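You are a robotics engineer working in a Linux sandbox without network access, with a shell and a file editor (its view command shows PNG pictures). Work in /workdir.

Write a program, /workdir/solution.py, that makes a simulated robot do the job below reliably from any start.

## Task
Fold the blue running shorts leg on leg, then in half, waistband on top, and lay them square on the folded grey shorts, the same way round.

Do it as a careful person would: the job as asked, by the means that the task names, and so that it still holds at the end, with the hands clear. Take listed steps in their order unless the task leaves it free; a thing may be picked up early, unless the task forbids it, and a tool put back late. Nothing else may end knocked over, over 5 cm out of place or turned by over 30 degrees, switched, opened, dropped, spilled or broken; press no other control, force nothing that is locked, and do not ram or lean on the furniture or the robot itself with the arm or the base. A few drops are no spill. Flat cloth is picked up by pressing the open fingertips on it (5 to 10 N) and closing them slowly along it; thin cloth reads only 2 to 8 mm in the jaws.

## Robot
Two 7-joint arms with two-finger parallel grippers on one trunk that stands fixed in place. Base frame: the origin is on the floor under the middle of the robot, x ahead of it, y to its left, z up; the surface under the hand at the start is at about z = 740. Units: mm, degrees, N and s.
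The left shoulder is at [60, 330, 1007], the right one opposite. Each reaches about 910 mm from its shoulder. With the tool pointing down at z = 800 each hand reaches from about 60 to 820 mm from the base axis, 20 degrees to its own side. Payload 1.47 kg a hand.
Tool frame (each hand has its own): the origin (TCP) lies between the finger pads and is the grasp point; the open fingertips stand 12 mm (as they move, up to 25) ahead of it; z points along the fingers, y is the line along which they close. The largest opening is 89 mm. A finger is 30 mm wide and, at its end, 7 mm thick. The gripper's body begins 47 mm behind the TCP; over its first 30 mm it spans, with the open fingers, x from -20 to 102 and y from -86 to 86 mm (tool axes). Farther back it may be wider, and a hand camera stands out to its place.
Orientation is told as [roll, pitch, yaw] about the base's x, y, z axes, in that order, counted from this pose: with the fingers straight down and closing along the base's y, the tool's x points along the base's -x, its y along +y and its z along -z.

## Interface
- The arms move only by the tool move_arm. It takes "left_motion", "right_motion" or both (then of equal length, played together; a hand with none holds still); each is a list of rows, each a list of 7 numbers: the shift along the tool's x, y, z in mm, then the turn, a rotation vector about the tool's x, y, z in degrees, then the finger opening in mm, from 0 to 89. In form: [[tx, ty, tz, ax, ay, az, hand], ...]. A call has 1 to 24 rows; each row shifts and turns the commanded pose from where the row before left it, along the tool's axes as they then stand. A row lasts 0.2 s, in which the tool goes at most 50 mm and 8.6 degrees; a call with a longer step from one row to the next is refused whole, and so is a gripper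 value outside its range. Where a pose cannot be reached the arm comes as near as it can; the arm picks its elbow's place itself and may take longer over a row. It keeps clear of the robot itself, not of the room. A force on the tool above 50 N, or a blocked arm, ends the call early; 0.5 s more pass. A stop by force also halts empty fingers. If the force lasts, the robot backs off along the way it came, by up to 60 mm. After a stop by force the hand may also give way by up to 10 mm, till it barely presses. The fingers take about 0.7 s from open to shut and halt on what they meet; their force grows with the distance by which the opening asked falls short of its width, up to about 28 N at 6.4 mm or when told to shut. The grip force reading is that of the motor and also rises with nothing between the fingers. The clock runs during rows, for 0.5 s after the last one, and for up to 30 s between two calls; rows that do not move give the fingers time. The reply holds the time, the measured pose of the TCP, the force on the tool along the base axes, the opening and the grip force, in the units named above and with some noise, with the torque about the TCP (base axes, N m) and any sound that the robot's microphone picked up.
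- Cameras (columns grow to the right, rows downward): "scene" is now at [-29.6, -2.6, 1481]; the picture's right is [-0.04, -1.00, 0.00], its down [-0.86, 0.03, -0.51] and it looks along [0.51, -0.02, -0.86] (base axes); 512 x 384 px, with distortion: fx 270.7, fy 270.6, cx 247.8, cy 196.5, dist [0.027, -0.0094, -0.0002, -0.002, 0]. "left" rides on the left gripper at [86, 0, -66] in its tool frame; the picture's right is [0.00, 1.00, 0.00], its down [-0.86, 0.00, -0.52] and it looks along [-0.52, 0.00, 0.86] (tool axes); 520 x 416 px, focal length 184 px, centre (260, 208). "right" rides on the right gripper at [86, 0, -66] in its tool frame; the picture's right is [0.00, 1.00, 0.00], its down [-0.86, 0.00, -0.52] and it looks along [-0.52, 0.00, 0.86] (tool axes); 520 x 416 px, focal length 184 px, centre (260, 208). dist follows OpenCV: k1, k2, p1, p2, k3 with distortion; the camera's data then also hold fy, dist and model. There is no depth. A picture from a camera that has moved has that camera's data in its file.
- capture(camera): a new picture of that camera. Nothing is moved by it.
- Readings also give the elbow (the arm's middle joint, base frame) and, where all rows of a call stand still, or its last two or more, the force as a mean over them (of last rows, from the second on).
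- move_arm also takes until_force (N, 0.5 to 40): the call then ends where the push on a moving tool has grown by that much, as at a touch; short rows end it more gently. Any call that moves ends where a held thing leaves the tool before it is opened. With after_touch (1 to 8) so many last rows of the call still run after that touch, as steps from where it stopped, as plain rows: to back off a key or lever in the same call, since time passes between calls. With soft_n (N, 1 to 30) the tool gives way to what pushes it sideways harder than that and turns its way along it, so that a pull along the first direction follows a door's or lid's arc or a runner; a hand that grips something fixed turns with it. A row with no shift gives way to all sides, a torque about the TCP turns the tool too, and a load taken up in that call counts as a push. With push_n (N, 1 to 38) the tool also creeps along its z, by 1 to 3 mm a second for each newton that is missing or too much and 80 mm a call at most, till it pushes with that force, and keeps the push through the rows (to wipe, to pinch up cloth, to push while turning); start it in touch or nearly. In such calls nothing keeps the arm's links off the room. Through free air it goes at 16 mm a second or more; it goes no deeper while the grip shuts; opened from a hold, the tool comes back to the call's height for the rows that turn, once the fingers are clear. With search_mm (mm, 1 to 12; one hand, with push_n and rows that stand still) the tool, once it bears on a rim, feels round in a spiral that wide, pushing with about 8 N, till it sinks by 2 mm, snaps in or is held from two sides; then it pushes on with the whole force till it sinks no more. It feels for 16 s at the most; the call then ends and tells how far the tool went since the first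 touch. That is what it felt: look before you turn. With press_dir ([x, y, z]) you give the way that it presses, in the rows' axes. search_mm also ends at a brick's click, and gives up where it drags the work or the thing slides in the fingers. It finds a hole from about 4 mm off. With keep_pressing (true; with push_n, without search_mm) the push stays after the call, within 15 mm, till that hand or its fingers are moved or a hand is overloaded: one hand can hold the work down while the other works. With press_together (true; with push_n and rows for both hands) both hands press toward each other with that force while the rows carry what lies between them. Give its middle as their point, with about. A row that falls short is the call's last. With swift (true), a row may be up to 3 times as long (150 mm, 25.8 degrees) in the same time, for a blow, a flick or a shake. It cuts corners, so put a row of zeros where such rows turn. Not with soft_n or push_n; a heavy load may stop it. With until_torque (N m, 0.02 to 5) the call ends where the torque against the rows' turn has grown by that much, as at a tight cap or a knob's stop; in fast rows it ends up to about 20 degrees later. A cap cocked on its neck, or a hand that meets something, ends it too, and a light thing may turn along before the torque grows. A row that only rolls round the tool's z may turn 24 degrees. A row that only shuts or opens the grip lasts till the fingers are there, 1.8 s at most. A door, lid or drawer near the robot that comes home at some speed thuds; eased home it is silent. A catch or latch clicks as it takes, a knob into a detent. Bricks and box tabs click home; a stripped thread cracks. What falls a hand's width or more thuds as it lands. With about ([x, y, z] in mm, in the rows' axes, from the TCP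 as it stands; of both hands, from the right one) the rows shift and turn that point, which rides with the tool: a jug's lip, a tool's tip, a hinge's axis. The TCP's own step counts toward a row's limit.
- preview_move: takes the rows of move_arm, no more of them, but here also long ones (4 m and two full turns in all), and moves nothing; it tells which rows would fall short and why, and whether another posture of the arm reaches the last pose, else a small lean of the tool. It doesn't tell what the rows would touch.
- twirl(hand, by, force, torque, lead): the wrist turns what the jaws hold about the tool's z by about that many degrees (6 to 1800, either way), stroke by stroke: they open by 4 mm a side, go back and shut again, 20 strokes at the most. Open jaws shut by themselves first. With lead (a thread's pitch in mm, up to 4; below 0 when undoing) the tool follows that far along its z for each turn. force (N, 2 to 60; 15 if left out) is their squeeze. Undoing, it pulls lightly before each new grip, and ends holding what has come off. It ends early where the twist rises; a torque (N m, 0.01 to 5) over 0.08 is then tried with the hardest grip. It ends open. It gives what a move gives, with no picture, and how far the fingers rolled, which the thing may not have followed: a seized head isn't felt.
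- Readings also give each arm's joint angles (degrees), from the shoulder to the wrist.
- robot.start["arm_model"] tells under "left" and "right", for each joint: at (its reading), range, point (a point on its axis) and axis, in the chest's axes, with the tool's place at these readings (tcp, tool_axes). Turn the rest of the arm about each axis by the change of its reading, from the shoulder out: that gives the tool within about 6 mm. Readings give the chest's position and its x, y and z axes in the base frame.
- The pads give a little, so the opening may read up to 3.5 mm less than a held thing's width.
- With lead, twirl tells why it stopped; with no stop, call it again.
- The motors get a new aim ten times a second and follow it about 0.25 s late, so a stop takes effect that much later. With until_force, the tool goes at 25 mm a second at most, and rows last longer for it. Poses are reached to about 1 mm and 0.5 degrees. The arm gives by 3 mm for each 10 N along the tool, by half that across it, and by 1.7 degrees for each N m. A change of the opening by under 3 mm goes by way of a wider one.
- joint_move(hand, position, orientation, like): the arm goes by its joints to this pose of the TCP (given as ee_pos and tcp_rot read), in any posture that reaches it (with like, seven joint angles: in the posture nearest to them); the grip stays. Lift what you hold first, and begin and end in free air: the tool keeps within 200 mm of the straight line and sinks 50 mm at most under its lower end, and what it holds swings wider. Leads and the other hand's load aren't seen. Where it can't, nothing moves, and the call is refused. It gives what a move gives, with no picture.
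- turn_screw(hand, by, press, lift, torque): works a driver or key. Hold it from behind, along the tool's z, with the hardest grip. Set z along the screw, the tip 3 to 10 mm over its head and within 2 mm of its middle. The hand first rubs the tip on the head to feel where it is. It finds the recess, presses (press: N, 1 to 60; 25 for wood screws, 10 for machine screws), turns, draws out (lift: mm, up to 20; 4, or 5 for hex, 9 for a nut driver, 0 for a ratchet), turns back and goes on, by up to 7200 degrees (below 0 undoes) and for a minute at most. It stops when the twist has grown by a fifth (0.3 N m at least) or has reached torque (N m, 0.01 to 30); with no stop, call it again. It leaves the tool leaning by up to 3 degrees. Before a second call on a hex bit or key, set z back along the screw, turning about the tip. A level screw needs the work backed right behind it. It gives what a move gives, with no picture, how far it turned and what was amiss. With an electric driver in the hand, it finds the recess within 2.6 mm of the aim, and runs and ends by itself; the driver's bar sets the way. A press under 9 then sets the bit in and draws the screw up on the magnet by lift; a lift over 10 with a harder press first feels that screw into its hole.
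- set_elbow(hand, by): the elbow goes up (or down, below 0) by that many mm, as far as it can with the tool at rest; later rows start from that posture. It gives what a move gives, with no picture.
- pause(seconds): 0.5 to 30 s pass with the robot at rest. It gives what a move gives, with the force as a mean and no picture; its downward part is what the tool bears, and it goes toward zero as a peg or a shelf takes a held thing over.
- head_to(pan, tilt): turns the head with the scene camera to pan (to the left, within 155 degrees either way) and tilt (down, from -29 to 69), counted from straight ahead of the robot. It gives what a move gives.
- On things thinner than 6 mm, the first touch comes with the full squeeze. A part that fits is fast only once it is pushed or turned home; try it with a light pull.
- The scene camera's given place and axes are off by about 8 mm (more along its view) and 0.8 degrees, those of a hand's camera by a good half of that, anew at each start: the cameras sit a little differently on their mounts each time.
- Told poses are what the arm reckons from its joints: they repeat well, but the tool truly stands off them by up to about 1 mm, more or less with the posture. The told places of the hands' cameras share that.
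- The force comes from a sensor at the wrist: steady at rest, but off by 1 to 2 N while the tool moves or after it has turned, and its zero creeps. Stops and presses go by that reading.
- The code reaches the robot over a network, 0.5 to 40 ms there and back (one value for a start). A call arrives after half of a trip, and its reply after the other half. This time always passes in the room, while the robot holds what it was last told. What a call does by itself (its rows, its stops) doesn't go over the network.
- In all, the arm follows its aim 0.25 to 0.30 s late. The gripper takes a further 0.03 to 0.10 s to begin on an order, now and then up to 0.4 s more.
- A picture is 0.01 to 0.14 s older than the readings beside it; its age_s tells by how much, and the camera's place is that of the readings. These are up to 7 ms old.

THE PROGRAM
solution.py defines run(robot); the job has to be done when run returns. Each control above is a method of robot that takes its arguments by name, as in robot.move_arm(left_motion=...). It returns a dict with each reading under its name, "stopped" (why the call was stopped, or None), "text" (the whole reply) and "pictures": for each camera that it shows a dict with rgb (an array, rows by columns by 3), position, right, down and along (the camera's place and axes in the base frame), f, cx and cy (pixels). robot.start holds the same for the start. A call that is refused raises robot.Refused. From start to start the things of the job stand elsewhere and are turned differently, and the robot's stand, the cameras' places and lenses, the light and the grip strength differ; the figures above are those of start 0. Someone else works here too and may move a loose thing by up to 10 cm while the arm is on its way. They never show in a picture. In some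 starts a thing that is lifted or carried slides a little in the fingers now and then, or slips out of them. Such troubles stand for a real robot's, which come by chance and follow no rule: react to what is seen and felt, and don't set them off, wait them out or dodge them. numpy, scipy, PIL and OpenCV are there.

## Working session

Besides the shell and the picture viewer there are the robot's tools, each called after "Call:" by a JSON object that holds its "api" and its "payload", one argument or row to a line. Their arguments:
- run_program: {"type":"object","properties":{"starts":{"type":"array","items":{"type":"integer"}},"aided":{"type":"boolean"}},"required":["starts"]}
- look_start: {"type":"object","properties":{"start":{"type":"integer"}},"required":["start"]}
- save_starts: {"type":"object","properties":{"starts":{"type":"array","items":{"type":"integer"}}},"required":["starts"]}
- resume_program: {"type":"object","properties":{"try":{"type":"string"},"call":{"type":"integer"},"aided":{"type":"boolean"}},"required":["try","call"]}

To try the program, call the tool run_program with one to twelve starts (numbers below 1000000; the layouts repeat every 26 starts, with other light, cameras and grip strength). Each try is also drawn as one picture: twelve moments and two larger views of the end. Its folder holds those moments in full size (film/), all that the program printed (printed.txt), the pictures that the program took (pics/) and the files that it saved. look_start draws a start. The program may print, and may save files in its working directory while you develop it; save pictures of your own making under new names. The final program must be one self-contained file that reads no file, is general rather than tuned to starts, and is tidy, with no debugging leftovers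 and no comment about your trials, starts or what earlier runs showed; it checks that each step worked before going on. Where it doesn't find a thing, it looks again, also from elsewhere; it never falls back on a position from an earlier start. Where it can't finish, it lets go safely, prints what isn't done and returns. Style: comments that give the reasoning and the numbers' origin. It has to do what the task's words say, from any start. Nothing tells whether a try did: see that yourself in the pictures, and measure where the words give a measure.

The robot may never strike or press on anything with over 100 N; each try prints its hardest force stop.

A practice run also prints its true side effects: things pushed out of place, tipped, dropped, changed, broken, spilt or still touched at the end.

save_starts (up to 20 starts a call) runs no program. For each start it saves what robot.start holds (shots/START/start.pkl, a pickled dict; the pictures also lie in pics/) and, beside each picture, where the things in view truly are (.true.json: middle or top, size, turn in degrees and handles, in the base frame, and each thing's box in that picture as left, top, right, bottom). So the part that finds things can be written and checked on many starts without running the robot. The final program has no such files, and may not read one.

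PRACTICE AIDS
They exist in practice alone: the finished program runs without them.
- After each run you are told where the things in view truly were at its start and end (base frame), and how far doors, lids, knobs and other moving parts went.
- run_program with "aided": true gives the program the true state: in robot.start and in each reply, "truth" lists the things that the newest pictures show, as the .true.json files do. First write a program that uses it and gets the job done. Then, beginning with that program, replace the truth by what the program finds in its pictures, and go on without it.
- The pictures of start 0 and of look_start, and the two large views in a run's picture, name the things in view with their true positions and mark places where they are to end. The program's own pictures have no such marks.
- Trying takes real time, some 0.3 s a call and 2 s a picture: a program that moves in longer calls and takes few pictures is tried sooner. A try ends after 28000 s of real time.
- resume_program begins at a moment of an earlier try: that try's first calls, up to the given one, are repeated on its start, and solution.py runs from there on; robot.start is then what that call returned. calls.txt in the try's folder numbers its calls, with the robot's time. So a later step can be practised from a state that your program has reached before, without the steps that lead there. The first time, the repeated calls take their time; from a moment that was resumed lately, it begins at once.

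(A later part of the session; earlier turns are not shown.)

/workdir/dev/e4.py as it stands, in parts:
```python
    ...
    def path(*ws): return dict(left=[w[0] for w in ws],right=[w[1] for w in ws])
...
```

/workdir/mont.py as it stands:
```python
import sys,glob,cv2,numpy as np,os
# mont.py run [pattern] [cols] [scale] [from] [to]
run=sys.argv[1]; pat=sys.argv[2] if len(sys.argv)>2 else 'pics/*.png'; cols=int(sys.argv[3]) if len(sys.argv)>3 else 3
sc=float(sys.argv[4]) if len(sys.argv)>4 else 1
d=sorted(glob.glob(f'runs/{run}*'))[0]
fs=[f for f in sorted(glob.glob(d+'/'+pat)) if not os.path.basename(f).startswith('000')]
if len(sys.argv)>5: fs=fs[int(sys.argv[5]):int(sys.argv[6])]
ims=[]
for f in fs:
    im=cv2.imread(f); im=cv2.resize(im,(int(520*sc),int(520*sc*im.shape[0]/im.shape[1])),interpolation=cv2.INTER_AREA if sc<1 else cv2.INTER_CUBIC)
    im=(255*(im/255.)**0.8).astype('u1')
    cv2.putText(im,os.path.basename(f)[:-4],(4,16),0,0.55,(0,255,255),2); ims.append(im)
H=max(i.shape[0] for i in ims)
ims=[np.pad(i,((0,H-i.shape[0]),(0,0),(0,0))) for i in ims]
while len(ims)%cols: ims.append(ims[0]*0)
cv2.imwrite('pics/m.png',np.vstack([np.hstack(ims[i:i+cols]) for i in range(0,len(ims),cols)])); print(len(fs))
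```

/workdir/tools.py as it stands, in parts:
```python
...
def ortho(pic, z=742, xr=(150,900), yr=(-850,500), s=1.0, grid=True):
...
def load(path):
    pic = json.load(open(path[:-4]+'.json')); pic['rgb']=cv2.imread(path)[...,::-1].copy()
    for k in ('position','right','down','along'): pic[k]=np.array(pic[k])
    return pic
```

```bash
cd /workdir; cat runs/009*/printed.txt | cut -c1-300 | head -16;  python3 mont.py 009 'pics/*.png' 5 0.75
```

```text
jm 2s t 41.4 l [481.0, 79.7, 870.4] [0.2, 40.0, 91.9] F[0.9, -0.2, 1.2] o45.5 g0.1 q[23, 7, -4, 132, 62, 44, -117] 
   like [  19.    7.   -0.  133.   62.   43. -117.]
jm 5s t 47.8 r [489.0, -142.5, 867.3] [-0.1, -0.1, 91.8] F[0.1, 0.8, 1.0] o46.4 g0.1 q[21, 7, 2, 126, 0, 47, 112] 
   like [ 24.   7.  -0. 126.   0.  47. 112.]
2s t 48.7 l [481.4, 80.1, 800.5] [-0.2, 40.0, 92.1] F[1.2, 0.0, 1.2] o56.1 g0.0 q[18, 17, 2, 132, 72, 38, -129] r [488.3, -143.3, 797.3] [0.3, 0.0, 92.3] F[0.3, 1.1, 0.8] o55.7 g0.1 q[21, 15, 2, 129, -1, 36, 112] 
9s t 51.0 l [481.7, 79.0, 770.2] [-0.2, 39.9, 91.7] F[0.4, -0.5, 1.7] o56.1 g0.3 q[18, 22, 3, 130, 75, 37, -134] stopped in row 4 (left hand): the force on the tool changed by as much as w
10s t 53.1 r [488.9, -142.7, 768.0] [0.2, 0.0, 92.3] F[-0.4, -0.4, 2.3] o55.7 g0.7 q[22, 20, 2, 129, -1, 32, 112] stopped in row 4 (right hand): the force on the tool changed by as much as 
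28s t 57.6 l [483.3, 74.0, 770.8] [-0.9, 40.0, 91.2] F[0.4, -0.2, 8.8] o14.1 g19.5 q[18, 22, 3, 130, 76, 36, -135] r [489.8, -141.6, 770.9] [0.0, 0.0, 92.3] F[-0.6, 0.1, 6.0] o9.2 g25.9 q[22, 19, 2, 129, -1, 32, 112] 
  truth {'centre': [516.0, -35.0, 746.0], 'top_z': 775.0, 'own_corners': [[315.0, -214.0, 755.0], [304.0, -208.0, 742.0], [740.0, -68.0, 743.0], [739.0, -79.0, 763.0]], 'lies_open': 0.48, 'neck': [731.0, 104.0, 761.0]}
7s t 59.3 l [479.0, 80.1, 845.3] [0.8, 39.9, 92.5] F[0.2, -3.0, -0.8] o13.6 g17.7 q[18, 10, 2, 133, 64, 42, -120] r [487.7, -143.2, 843.4] [-0.1, -0.1, 91.9] F[-0.5, 2.7, -0.5] o6.4 g20.3 q[22, 9, 2, 128, 0, 43, 112] 
  truth {'centre': [509.0, -32.0, 766.0], 'top_z': 846.0, 'own_corners': [[344.0, -212.0, 753.0], [333.0, -205.0, 742.0], [707.0, -66.0, 742.0], [707.0, -78.0, 758.0]], 'lies_open': 0.42, 'neck': [702.0, 105.0, 762.0]}
11s t 61.7 l [481.3, 79.8, 1100.7] [0.1, 39.8, 92.1] F[0.5, -1.7, -1.7] o13.2 g18.2 q[16, -10, 0, 116, 42, 67, -87] r [489.9, -142.8, 1095.8] [0.0, 0.0, 91.8] F[-0.1, 1.3, -1.4] o6.4 g20.2 q[21, -2, 2, 98, 0, 84, 112] 
  truth {'centre': [486.0, -29.0, 972.0], 'top_z': 1101.0, 'own_corners': [[441.0, -187.0, 898.0], [472.0, -182.0, 874.0], [497.0, -54.0, 814.0], [541.0, -77.0, 834.0]], 'lies_open': 0.11, 'neck': [542.0, 104.0, 841.0]}
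every row is in reach
17s t 65.5 l [559.4, -356.4, 1101.1] [-36.8, 34.4, 82.3] F[1.2, -1.7, -0.8] o6.4 g20.0 q[56, 58, 0, 29, -11, 45, -26] r [619.8, -571.3, 1095.4] [-29.6, -0.2, 105.3] F[-1.5, 1.7, -0.6] o5.9 g19.1 q[-6, 10, -27, 93, 30, 60, 32] 
  truth {'centre': [605.0, -457.0, 973.0], 'top_z': 1101.0, 'own_corners': [[613.0, -613.0, 892.0], [647.0, -610.0, 876.0], [612.0, -476.0, 818.0], [661.0, -489.0, 839.0]], 'lies_open': 0.09, 'neck': [611.0, -315.0, 847.0]}
21
```

View /workdir/pics/m.png

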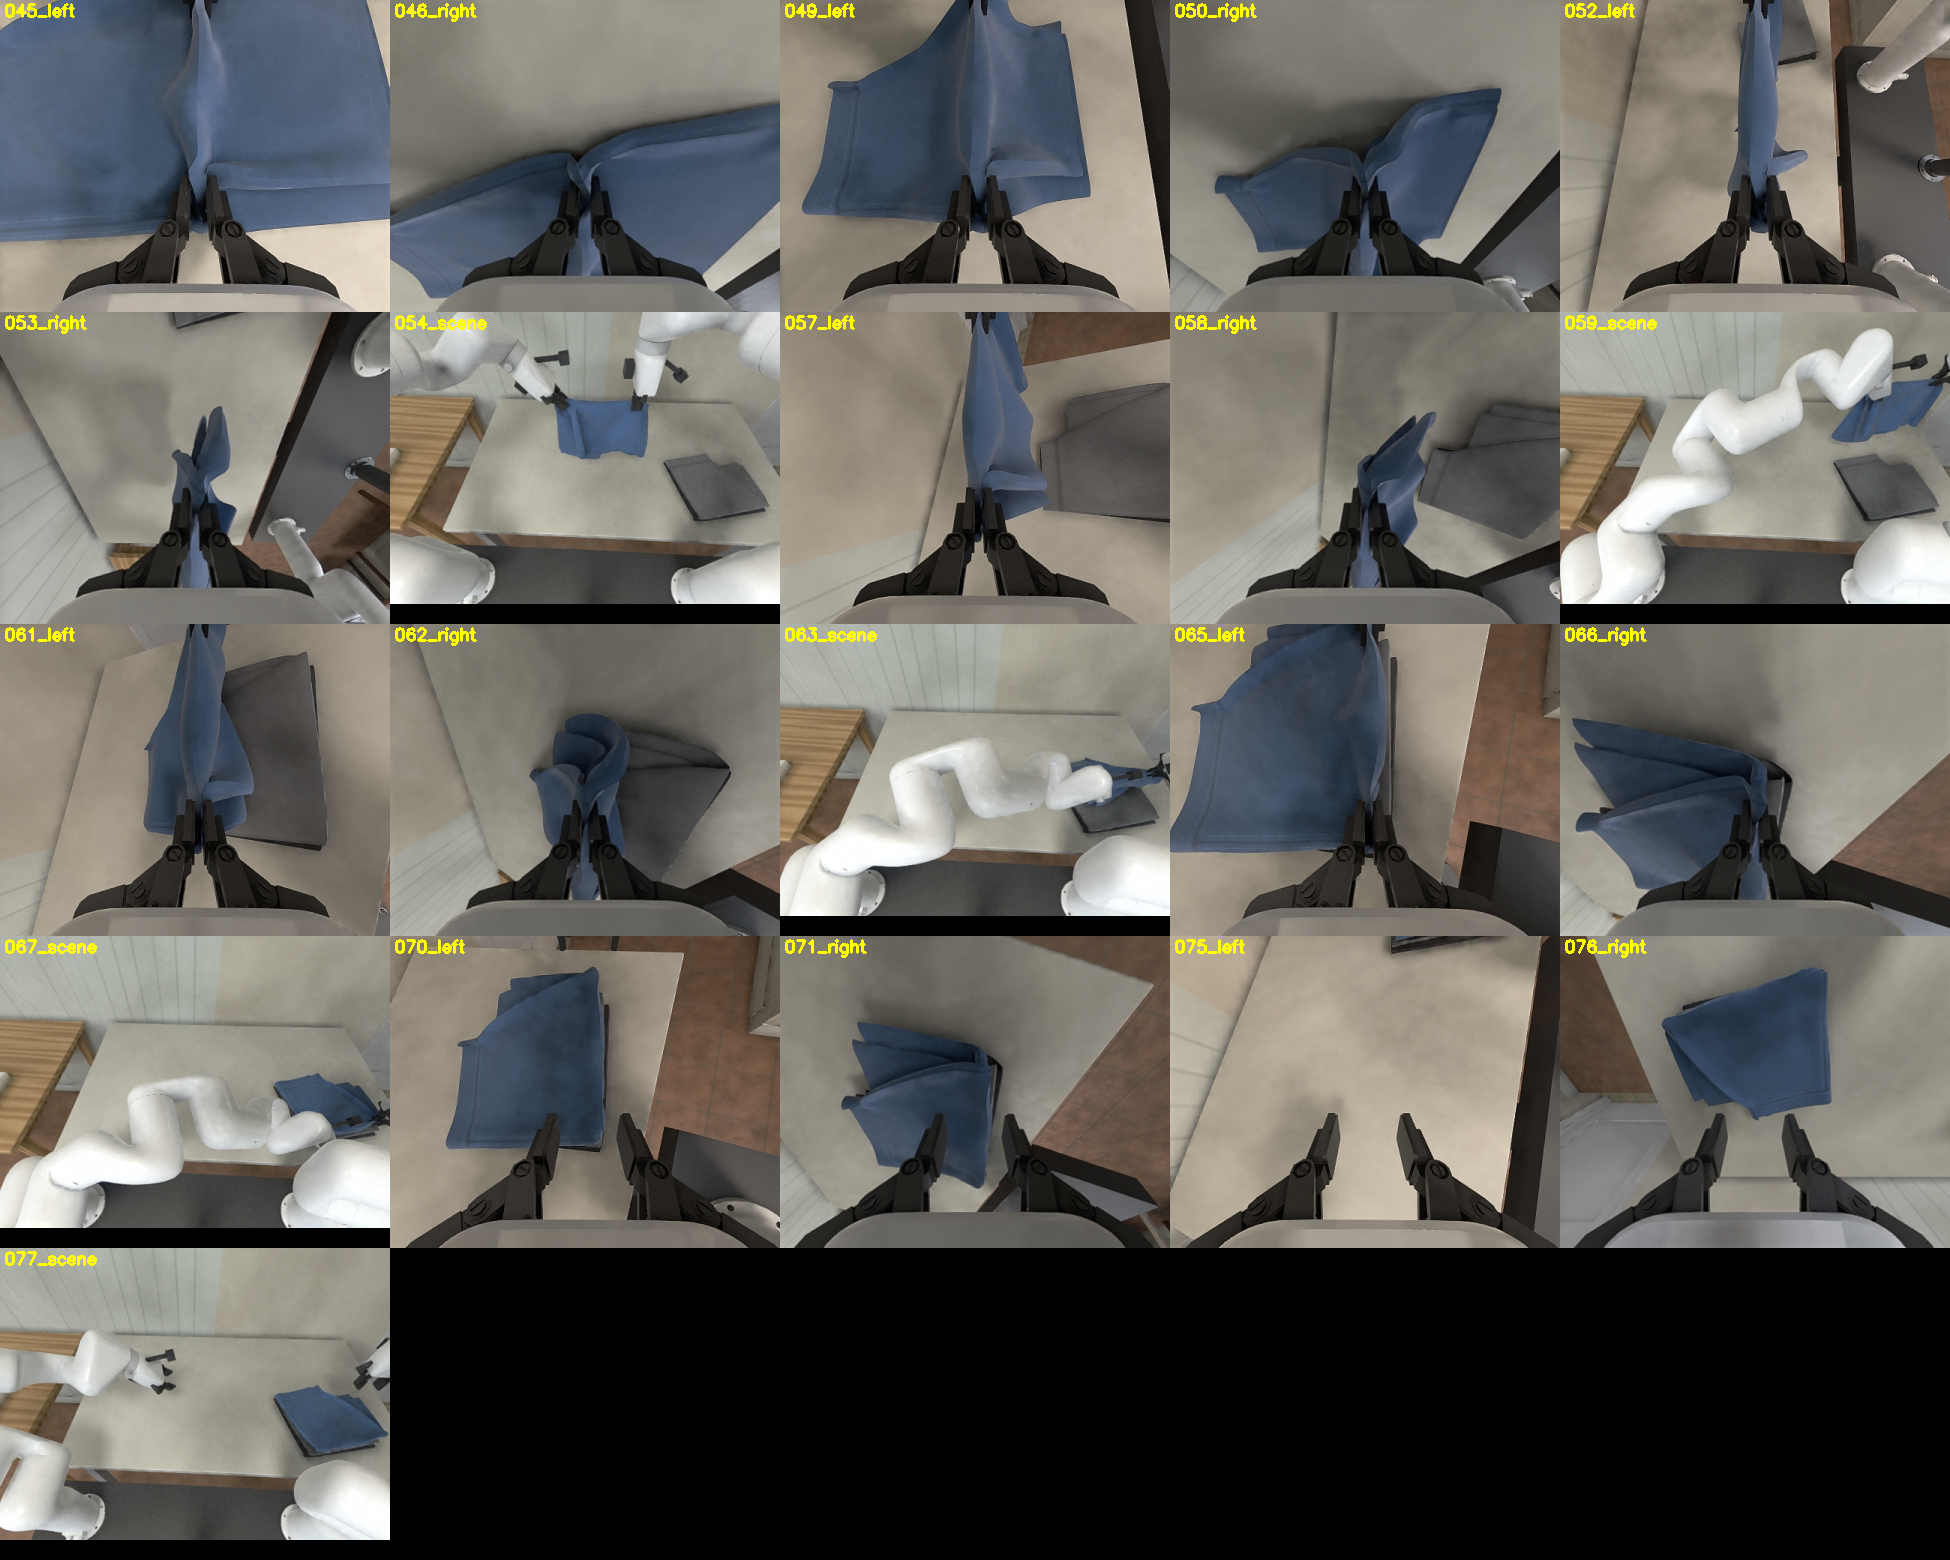

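```bash
cd /workdir; python3 -c "
from tools import *
def box(im,c,ang,xr,yr,s):
    a=np.array([np.cos(np.radians(ang)),np.sin(np.radians(ang))]);l=np.array([-a[1],a[0]])
    q=np.array([c+a*i*139+l*j*158.5 for i,j in [(-1,-1),(-1,1),(1,1),(1,-1)]])
    cv2.polylines(im,[np.int32(np.c_[(yr[1]-q[:,1])/s,(xr[1]-q[:,0])/s])],True,(0,0,255),1); return im
g=lambda i:np.clip(i*1.5,0,255).astype('u1')
A=[box(g(ortho(load(f'runs/009_start4/pics/{n}.png'),783,(240,660),(-760,-300),.6)),np.array([442,-521]),15,(240,660),(-760,-300),.6) for n in ['076_right','070_left']]
B=[g(cv2.resize(cv2.imread(f),(767,700),interpolation=cv2.INTER_CUBIC)) for f in ['runs/006_start4/pics/030_right.png','runs/006_start4/pics/022_right.png']]
cv2.imwrite('pics/o.png',np.vstack([np.hstack(A)[:,:1532],np.hstack(B)[:,:1532]]))"
```

```text
(no output)
```

View /workdir/pics/o.png

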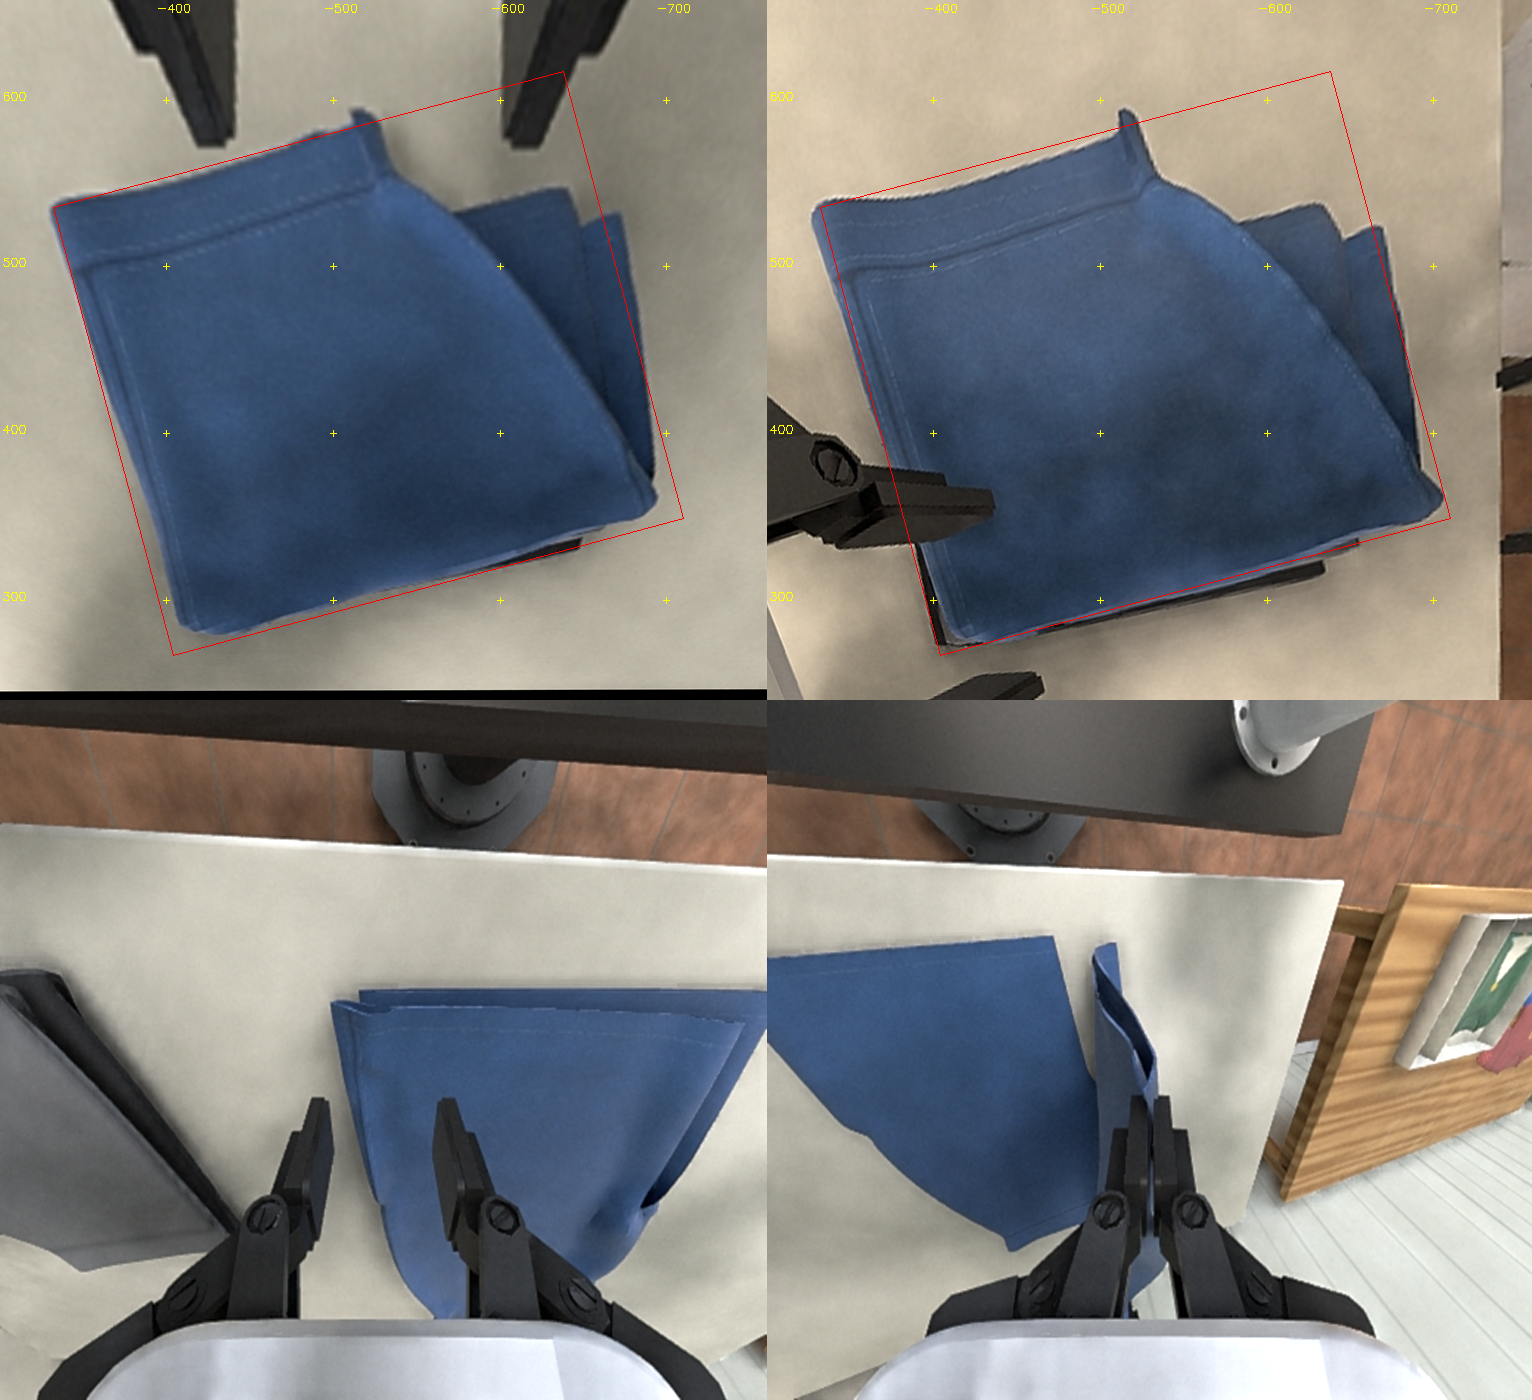

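```bash
cd /workdir; python3 -c "
from tools import *
g=lambda i:np.clip(i*1.4,0,255).astype('u1')
def c(f,x,y,w,h): return g(cv2.resize(cv2.imread(f)[y:y+h,x:x+w],(780,520),interpolation=cv2.INTER_CUBIC))
A=[c('runs/009_start4/pics/045_left.png',220,130,300,200),c('runs/009_start4/pics/049_left.png',220,130,300,200),c('runs/007_start4/pics/042_left.png',220,110,165,110),c('runs/006_start4/pics/034_left.png',340,130,180,120)]
cv2.imwrite('pics/o.png',np.vstack([np.hstack(A[:2]),np.hstack(A[2:])]))"
```

```text
(no output)
```

View /workdir/pics/o.png

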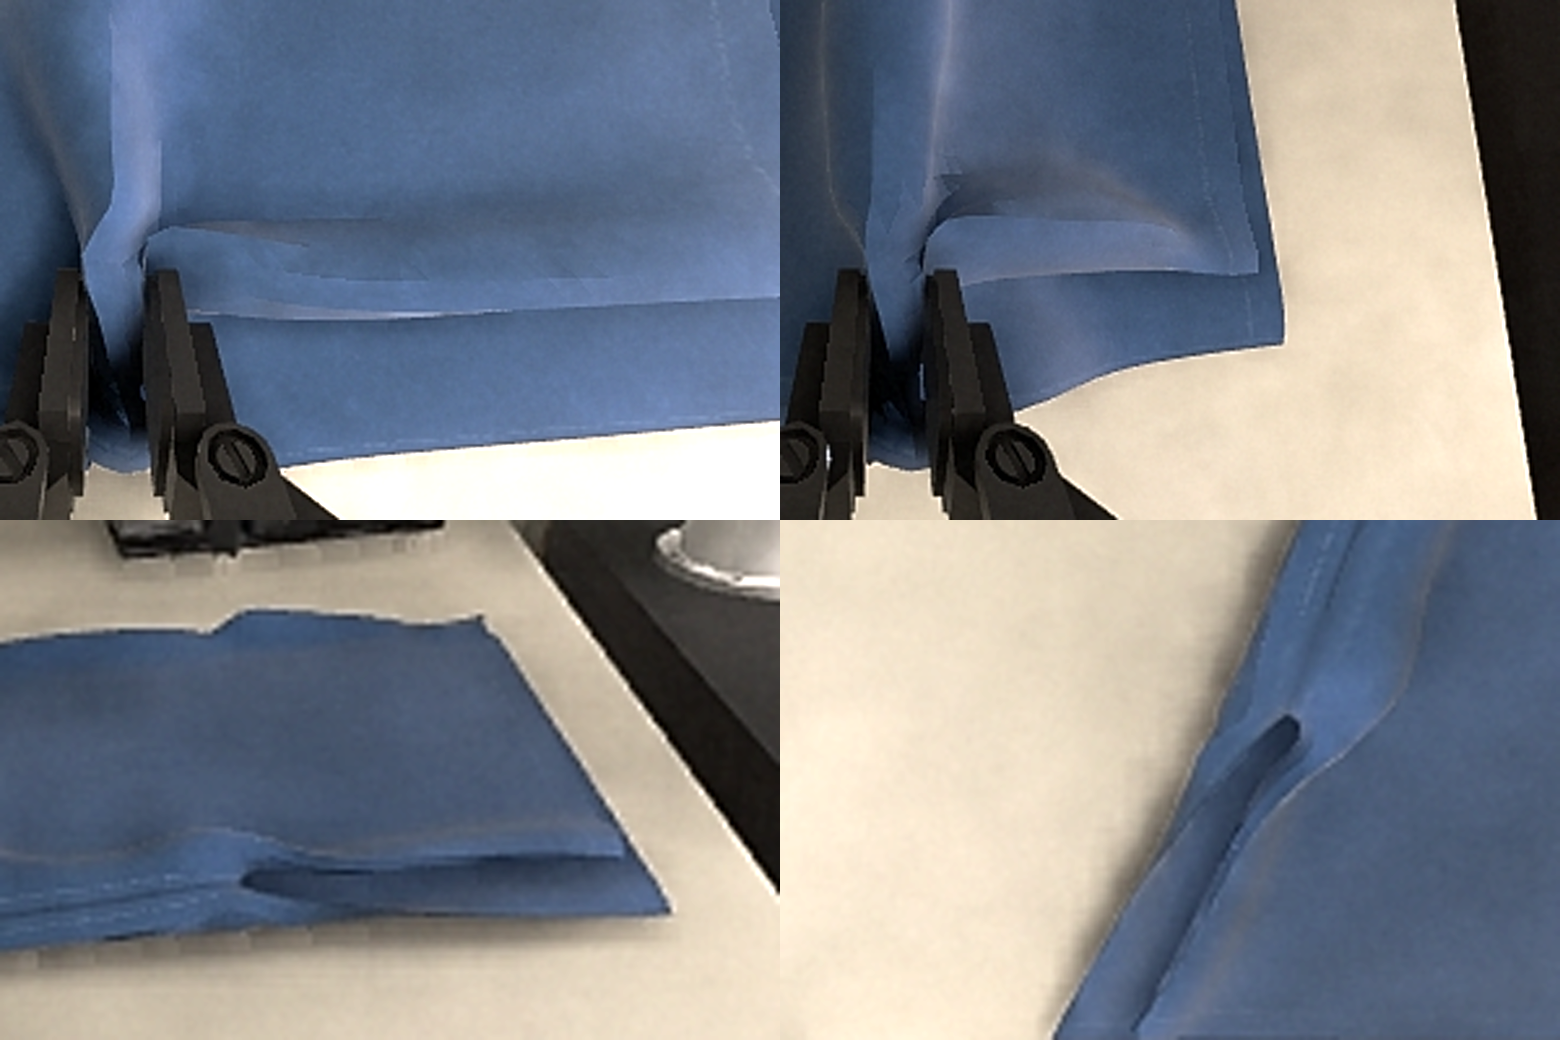

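```bash
cd /workdir; python3 -c "
from tools import *
g=lambda i:np.clip(i*1.5,0,255).astype('u1')
A=[g(ortho(load(f'runs/{n}.png'),745,(230,790),(-240,160),.65)) for n in ['006_start4/pics/033_scene','007_start4/pics/053_right','006_start4/pics/030_right']]
cv2.imwrite('pics/o.png',np.hstack(A))"
```

```text
(no output)
```

View /workdir/pics/o.png

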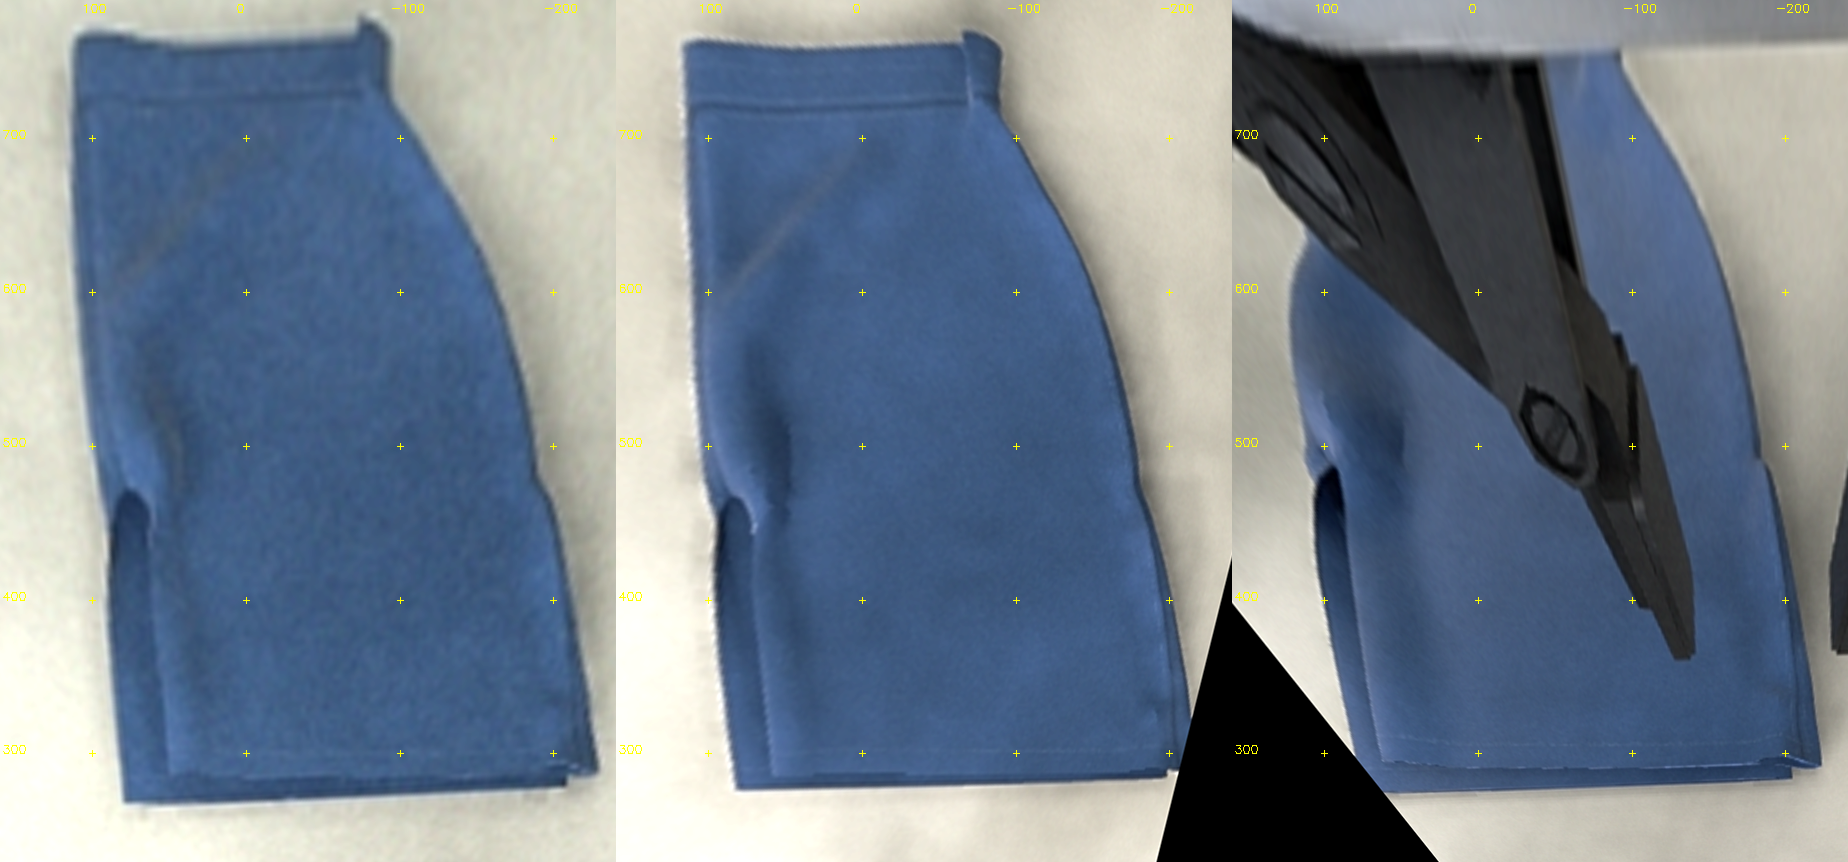

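```bash
cd /workdir; python3 -c "
from tools import *
ims=[]
for i in range(0,12):
    d=pickle.load(open(f'shots/{i}/start.pkl','rb'))
    for h in ('left','right'):
        p=d['pictures'][h]
        if i<4: print(i,h,p['f'],p['cx'],p['cy'],p['rgb'].shape,p.get('dist'),d[h+'_opening'])
        ims.append(cv2.resize(p['rgb'][225:325,130:390,::-1],None,fx=1.8,fy=1.8,interpolation=cv2.INTER_CUBIC))
cv2.imwrite('pics/o.png',np.vstack([np.hstack(ims[i:i+4]) for i in range(0,24,4)]))
print(set((pickle.load(open(f'shots/{i}/start.pkl','rb'))['pictures']['left']['f']) for i in range(26)))
print([(pickle.load(open(f'shots/{i}/start.pkl','rb'))['pictures']['scene']['f']) for i in range(26)])
print([(pickle.load(open(f'shots/{i}/start.pkl','rb'))['head pan, tilt']) for i in range(26)])
print([(pickle.load(open(f'shots/{i}/start.pkl','rb'))['right_ee_pos'],pickle.load(open(f'shots/{i}/start.pkl','rb'))['left_ee_pos']) for i in range(26)])
"
```

```text
0 left 184.2 260.0 208.0 (416, 520, 3) None 88.9
0 right 184.2 260.0 208.0 (416, 520, 3) None 88.9
1 left 184.2 260.0 208.0 (416, 520, 3) None 88.9
1 right 184.2 260.0 208.0 (416, 520, 3) None 88.9
2 left 184.2 260.0 208.0 (416, 520, 3) None 88.9
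2 right 184.2 260.0 208.0 (416, 520, 3) None 88.9
3 left 184.2 260.0 208.0 (416, 520, 3) None 88.7
3 right 184.2 260.0 208.0 (416, 520, 3) None 88.7
{184.2}
[270.7, 227.8, 229.2, 239.7, 272.7, 262.3, 256.0, 251.9, 257.7, 201.4, 208.4, 201.6, 250.6, 233.9, 214.9, 228.6, 219.1, 247.5, 243.9, 200.1, 247.1, 252.3, 212.2, 206.4, 210.3, 245.0]
[[-2.1, 59.6], [3.6, 60.2], [-7.5, 61.8], [2.9, 60.2], [2.6, 53.5], [-3.8, 54.9], [5.9, 60.8], [2.1, 60.4], [8.9, 57.9], [-2.4, 59.2], [7.4, 60.9], [17.9, 62.6], [-0.2, 59.3], [0.1, 59.6], [2.2, 55.9], [-9.0, 58.4], [-6.3, 61.1], [6.8, 61.2], [-6.8, 61.7], [-10.4, 59.1], [-3.7, 59.9], [13.1, 58.9], [-6.0, 60.6], [-4.6, 60.4], [2.0, 56.1], [2.9, 60.3]]
[([430.3, -170.4, 1004.9], [420.8, 193.3, 1083.4]), ([431.0, -170.2, 1051.2], [371.3, 127.0, 1076.8]), ([436.1, -156.0, 1051.9], [488.7, 215.6, 984.0]), ([572.5, -267.6, 978.4], [425.2, 181.3, 1076.7]), ([438.1, -149.2, 1016.3], [451.8, 243.9, 1008.4]), ([538.0, -264.0, 1004.0], [431.9, 166.2, 1020.0]), ([421.9, -190.3, 1009.0], [411.5, 212.1, 1050.5]), ([412.2, -209.9, 1057.3], [422.7, 187.5, 1058.2]), ([458.0, -69.3, 990.8], [384.1, 258.7, 1082.6]), ([433.8, -161.7, 1038.6], [587.2, 300.9, 977.1]), ([508.2, -210.8, 985.0], [408.1, 218.3, 1051.8]), ([450.7, -103.8, 1043.2], [362.4, 286.9, 1082.9]), ([412.9, -209.2, 1050.7], [427.1, 178.0, 1060.7]), ([415.7, -202.9, 1016.7], [364.8, 142.7, 1079.1]), ([606.5, -177.2, 973.4], [464.0, 275.6, 1046.4]), ([420.4, -194.5, 1068.3], [444.2, 128.7, 1045.1]), ([369.5, -128.6, 1072.3], [433.3, 162.4, 1052.0]), ([429.1, -173.3, 1064.7], [434.8, 158.0, 1057.6]), ([430.5, -170.3, 1045.0], [420.9, 192.2, 1015.3]), ([432.2, -262.8, 1006.8], [387.7, 54.8, 1082.6]), ([418.6, -197.2, 1069.7], [456.7, 239.6, 1057.8]), ([454.5, -86.1, 1027.6], [456.3, 307.5, 1037.8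]), ([415.9, -203.1, 1082.3], [482.5, 228.7, 985.9]), ([368.6, -132.4, 1074.7], [429.8, 170.9, 1069.8]), ([466.4, -223.7, 1007.1], [448.9, 111.7, 1011.9]), ([535.2, -239.3, 976.6], [478.6, 236.8, 988.5])]
```

View /workdir/pics/o.png

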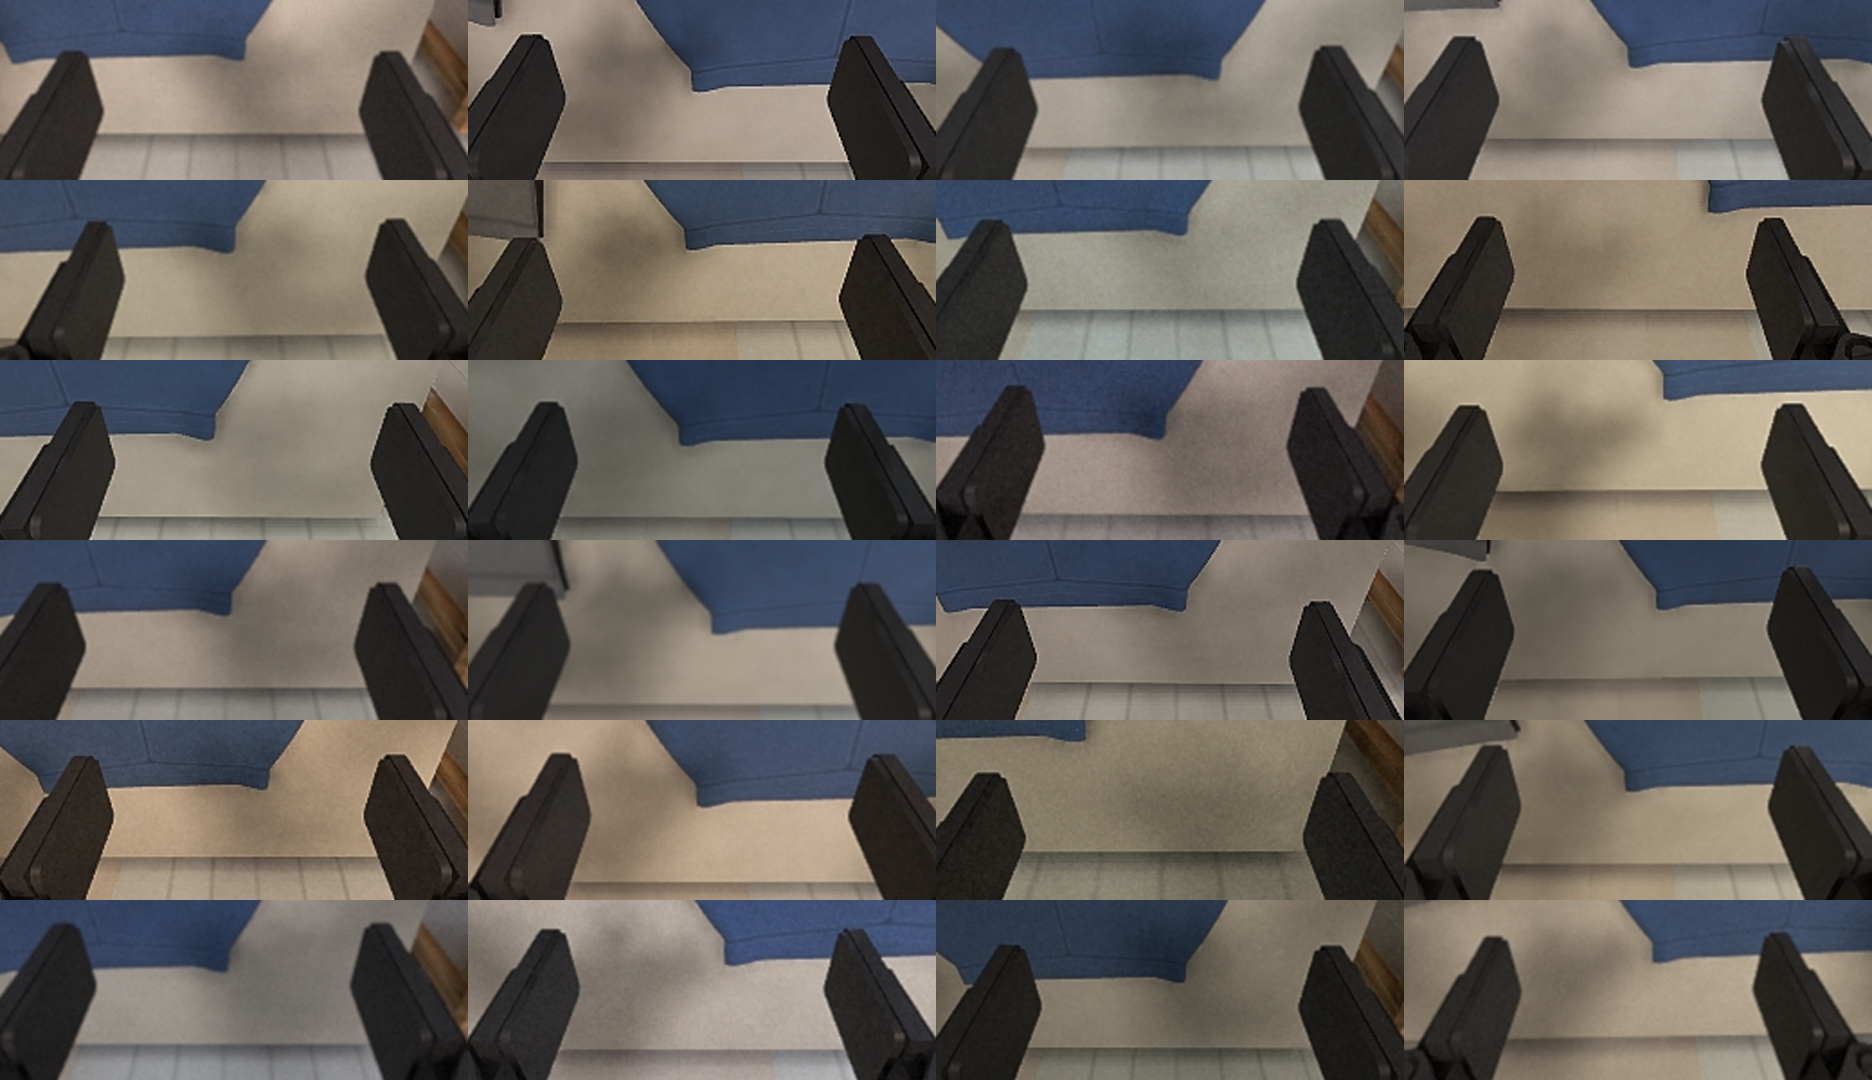

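```bash
cd /workdir; cat > /tmp/c.py <<'EOF'
import sys; sys.path.insert(0,'/workdir')
from tools import *
from scipy.spatial.transform import Rotation as Rot
np.set_printoptions(precision=2,suppress=True,linewidth=200)
def tips(rgb):
    out=[]
    for sgn in (-1,1):
        u0=260+sgn*88
        win=cv2.resize(rgb[228:300,u0-35:u0+35].max(2).astype('f4'),None,fx=4,fy=4,interpolation=cv2.INTER_CUBIC)
        win=cv2.GaussianBlur(win,(0,0),3)
        lev=np.median(win[4*55:4*65,4*30:4*40]); bg=np.percentile(win[:4*10],30)
        m=(win<lev+0.45*(bg-lev)).astype('u1')
        m=cv2.morphologyEx(m,cv2.MORPH_OPEN,np.ones((15,15),'u1'))
        n,lab=cv2.connectedComponents(m); m=lab==lab[4*60,4*35]
        r,c=np.nonzero(m); top=r.min()
        k=(r>=top+8)&(r<=top+24)
        out.append([u0-35+(c[k].mean()+.5)/4-.5,228+top/4-.5])
    return np.array(out)
def back(p,uv,z):
    d=p['along']+p['right']*(uv[0]-p['cx'])/p['f']+p['down']*(uv[1]-p['cy'])/p['f']
    return p['position']+d*(z-p['position'][2])/d[2]
rows=[]
for i in range(26):
    d=pickle.load(open(f'shots/{i}/start.pkl','rb'))
    tr=[t for t in json.load(open(f'shots/{i}/pics/000_scene.true.json'))['things'] if 'blue' in t['name']][0]
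    sh=np.array([0,tr['centre'][1]-10,0])
    for h in ('left','right'):
        p=d['pictures'][h]; T=tips(p['rgb']); rows.append((i,h,p,T,sh))
TT=np.array([r[3] for r in rows]); print(TT.mean(0),TT.std(0)); M=TT.mean(0)
def corr(p,T,roll):
    sep=M[1,0]-M[0,0]; D=104.
    def pos(T):
        z=D*sep/(T[1,0]-T[0,0]); c=T.mean(0)
        return np.array([(c[0]-260)/184.2*z,(c[1]-208)/184.2*z,z])
    e=pos(M)-pos(T); q=dict(p)
    q['position']=p['position']+e[0]*p['right']+e[1]*p['down']+e[2]*p['along']
    a=np.arctan2(T[1,1]-T[0,1],T[1,0]-T[0,0])*roll
    q['right']=np.cos(a)*p['right']-np.sin(a)*p['down']; q['down']=np.sin(a)*p['right']+np.cos(a)*p['down']
    q['position']=q['position']-(pos(T)[1]*np.sin(a))*p['right']
    return q,e
def feat(p,sh):
    im=ortho(p,743,(200,800),(-400+sh[1],400+sh[1]),1,False).astype('f4')
    b=cv2.GaussianBlur(im[...,0]-im[...,2],(0,0),1); m=b>18; val=im.sum(2)>0
    out=[]
    # crotch apex x, gap centre y at x=400, side edges at x=600
    col=m[250:400,392]; out.append(800-250-np.argmin(col)+.5)
    row=m[400]; a=395
    while not row[a]: a-=1
    c=395
    while not row[c]: c+=1
    out.append(400-(a+c)/2)
    row=np.nonzero(m[200])[0]
    out.append(400-row[0] if val[200,row[0]-8] else np.nan); out.append(400-row[-1] if val[200,min(799,row[-1]+8)] else np.nan)
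    for cc in (300,500):
        r=np.nonzero(m[:,cc])[0][-1]; out.append(800-r if val[min(599,r+6),cc] else np.nan)
    return out
for name,f in (('raw',lambda p,T:p),('tips',lambda p,T:corr(p,T,0)[0]),('tips+roll',lambda p,T:corr(p,T,1)[0])):
    F=np.array([feat(f(r[2],r[3]),r[4]) for r in rows])
    print(name,np.nanmedian(F,0),1.48*np.nanmedian(abs(F-np.nanmedian(F,0)),0),np.nanstd(F,0))
E=np.array([corr(r[2],r[3],0)[1] for r in rows]); print(E.std(0),abs(E).max(0))
EOF
python3 /tmp/c.py
```

```text
[[172.07 245.94]
 [349.03 245.64]] [[6.21 5.12]
 [7.85 4.97]]Traceback (most recent call last):
  File "/tmp/c.py", line 58, in <module>
    F=np.array([feat(f(r[2],r[3]),r[4]) for r in rows])
                ~~~~^^^^^^^^^^^^^^^^^^^
  File "/tmp/c.py", line 48, in feat
    while not row[a]: a-=1
              ~~~^^^
IndexError: index -801 is out of bounds for axis 0 with size 800
```

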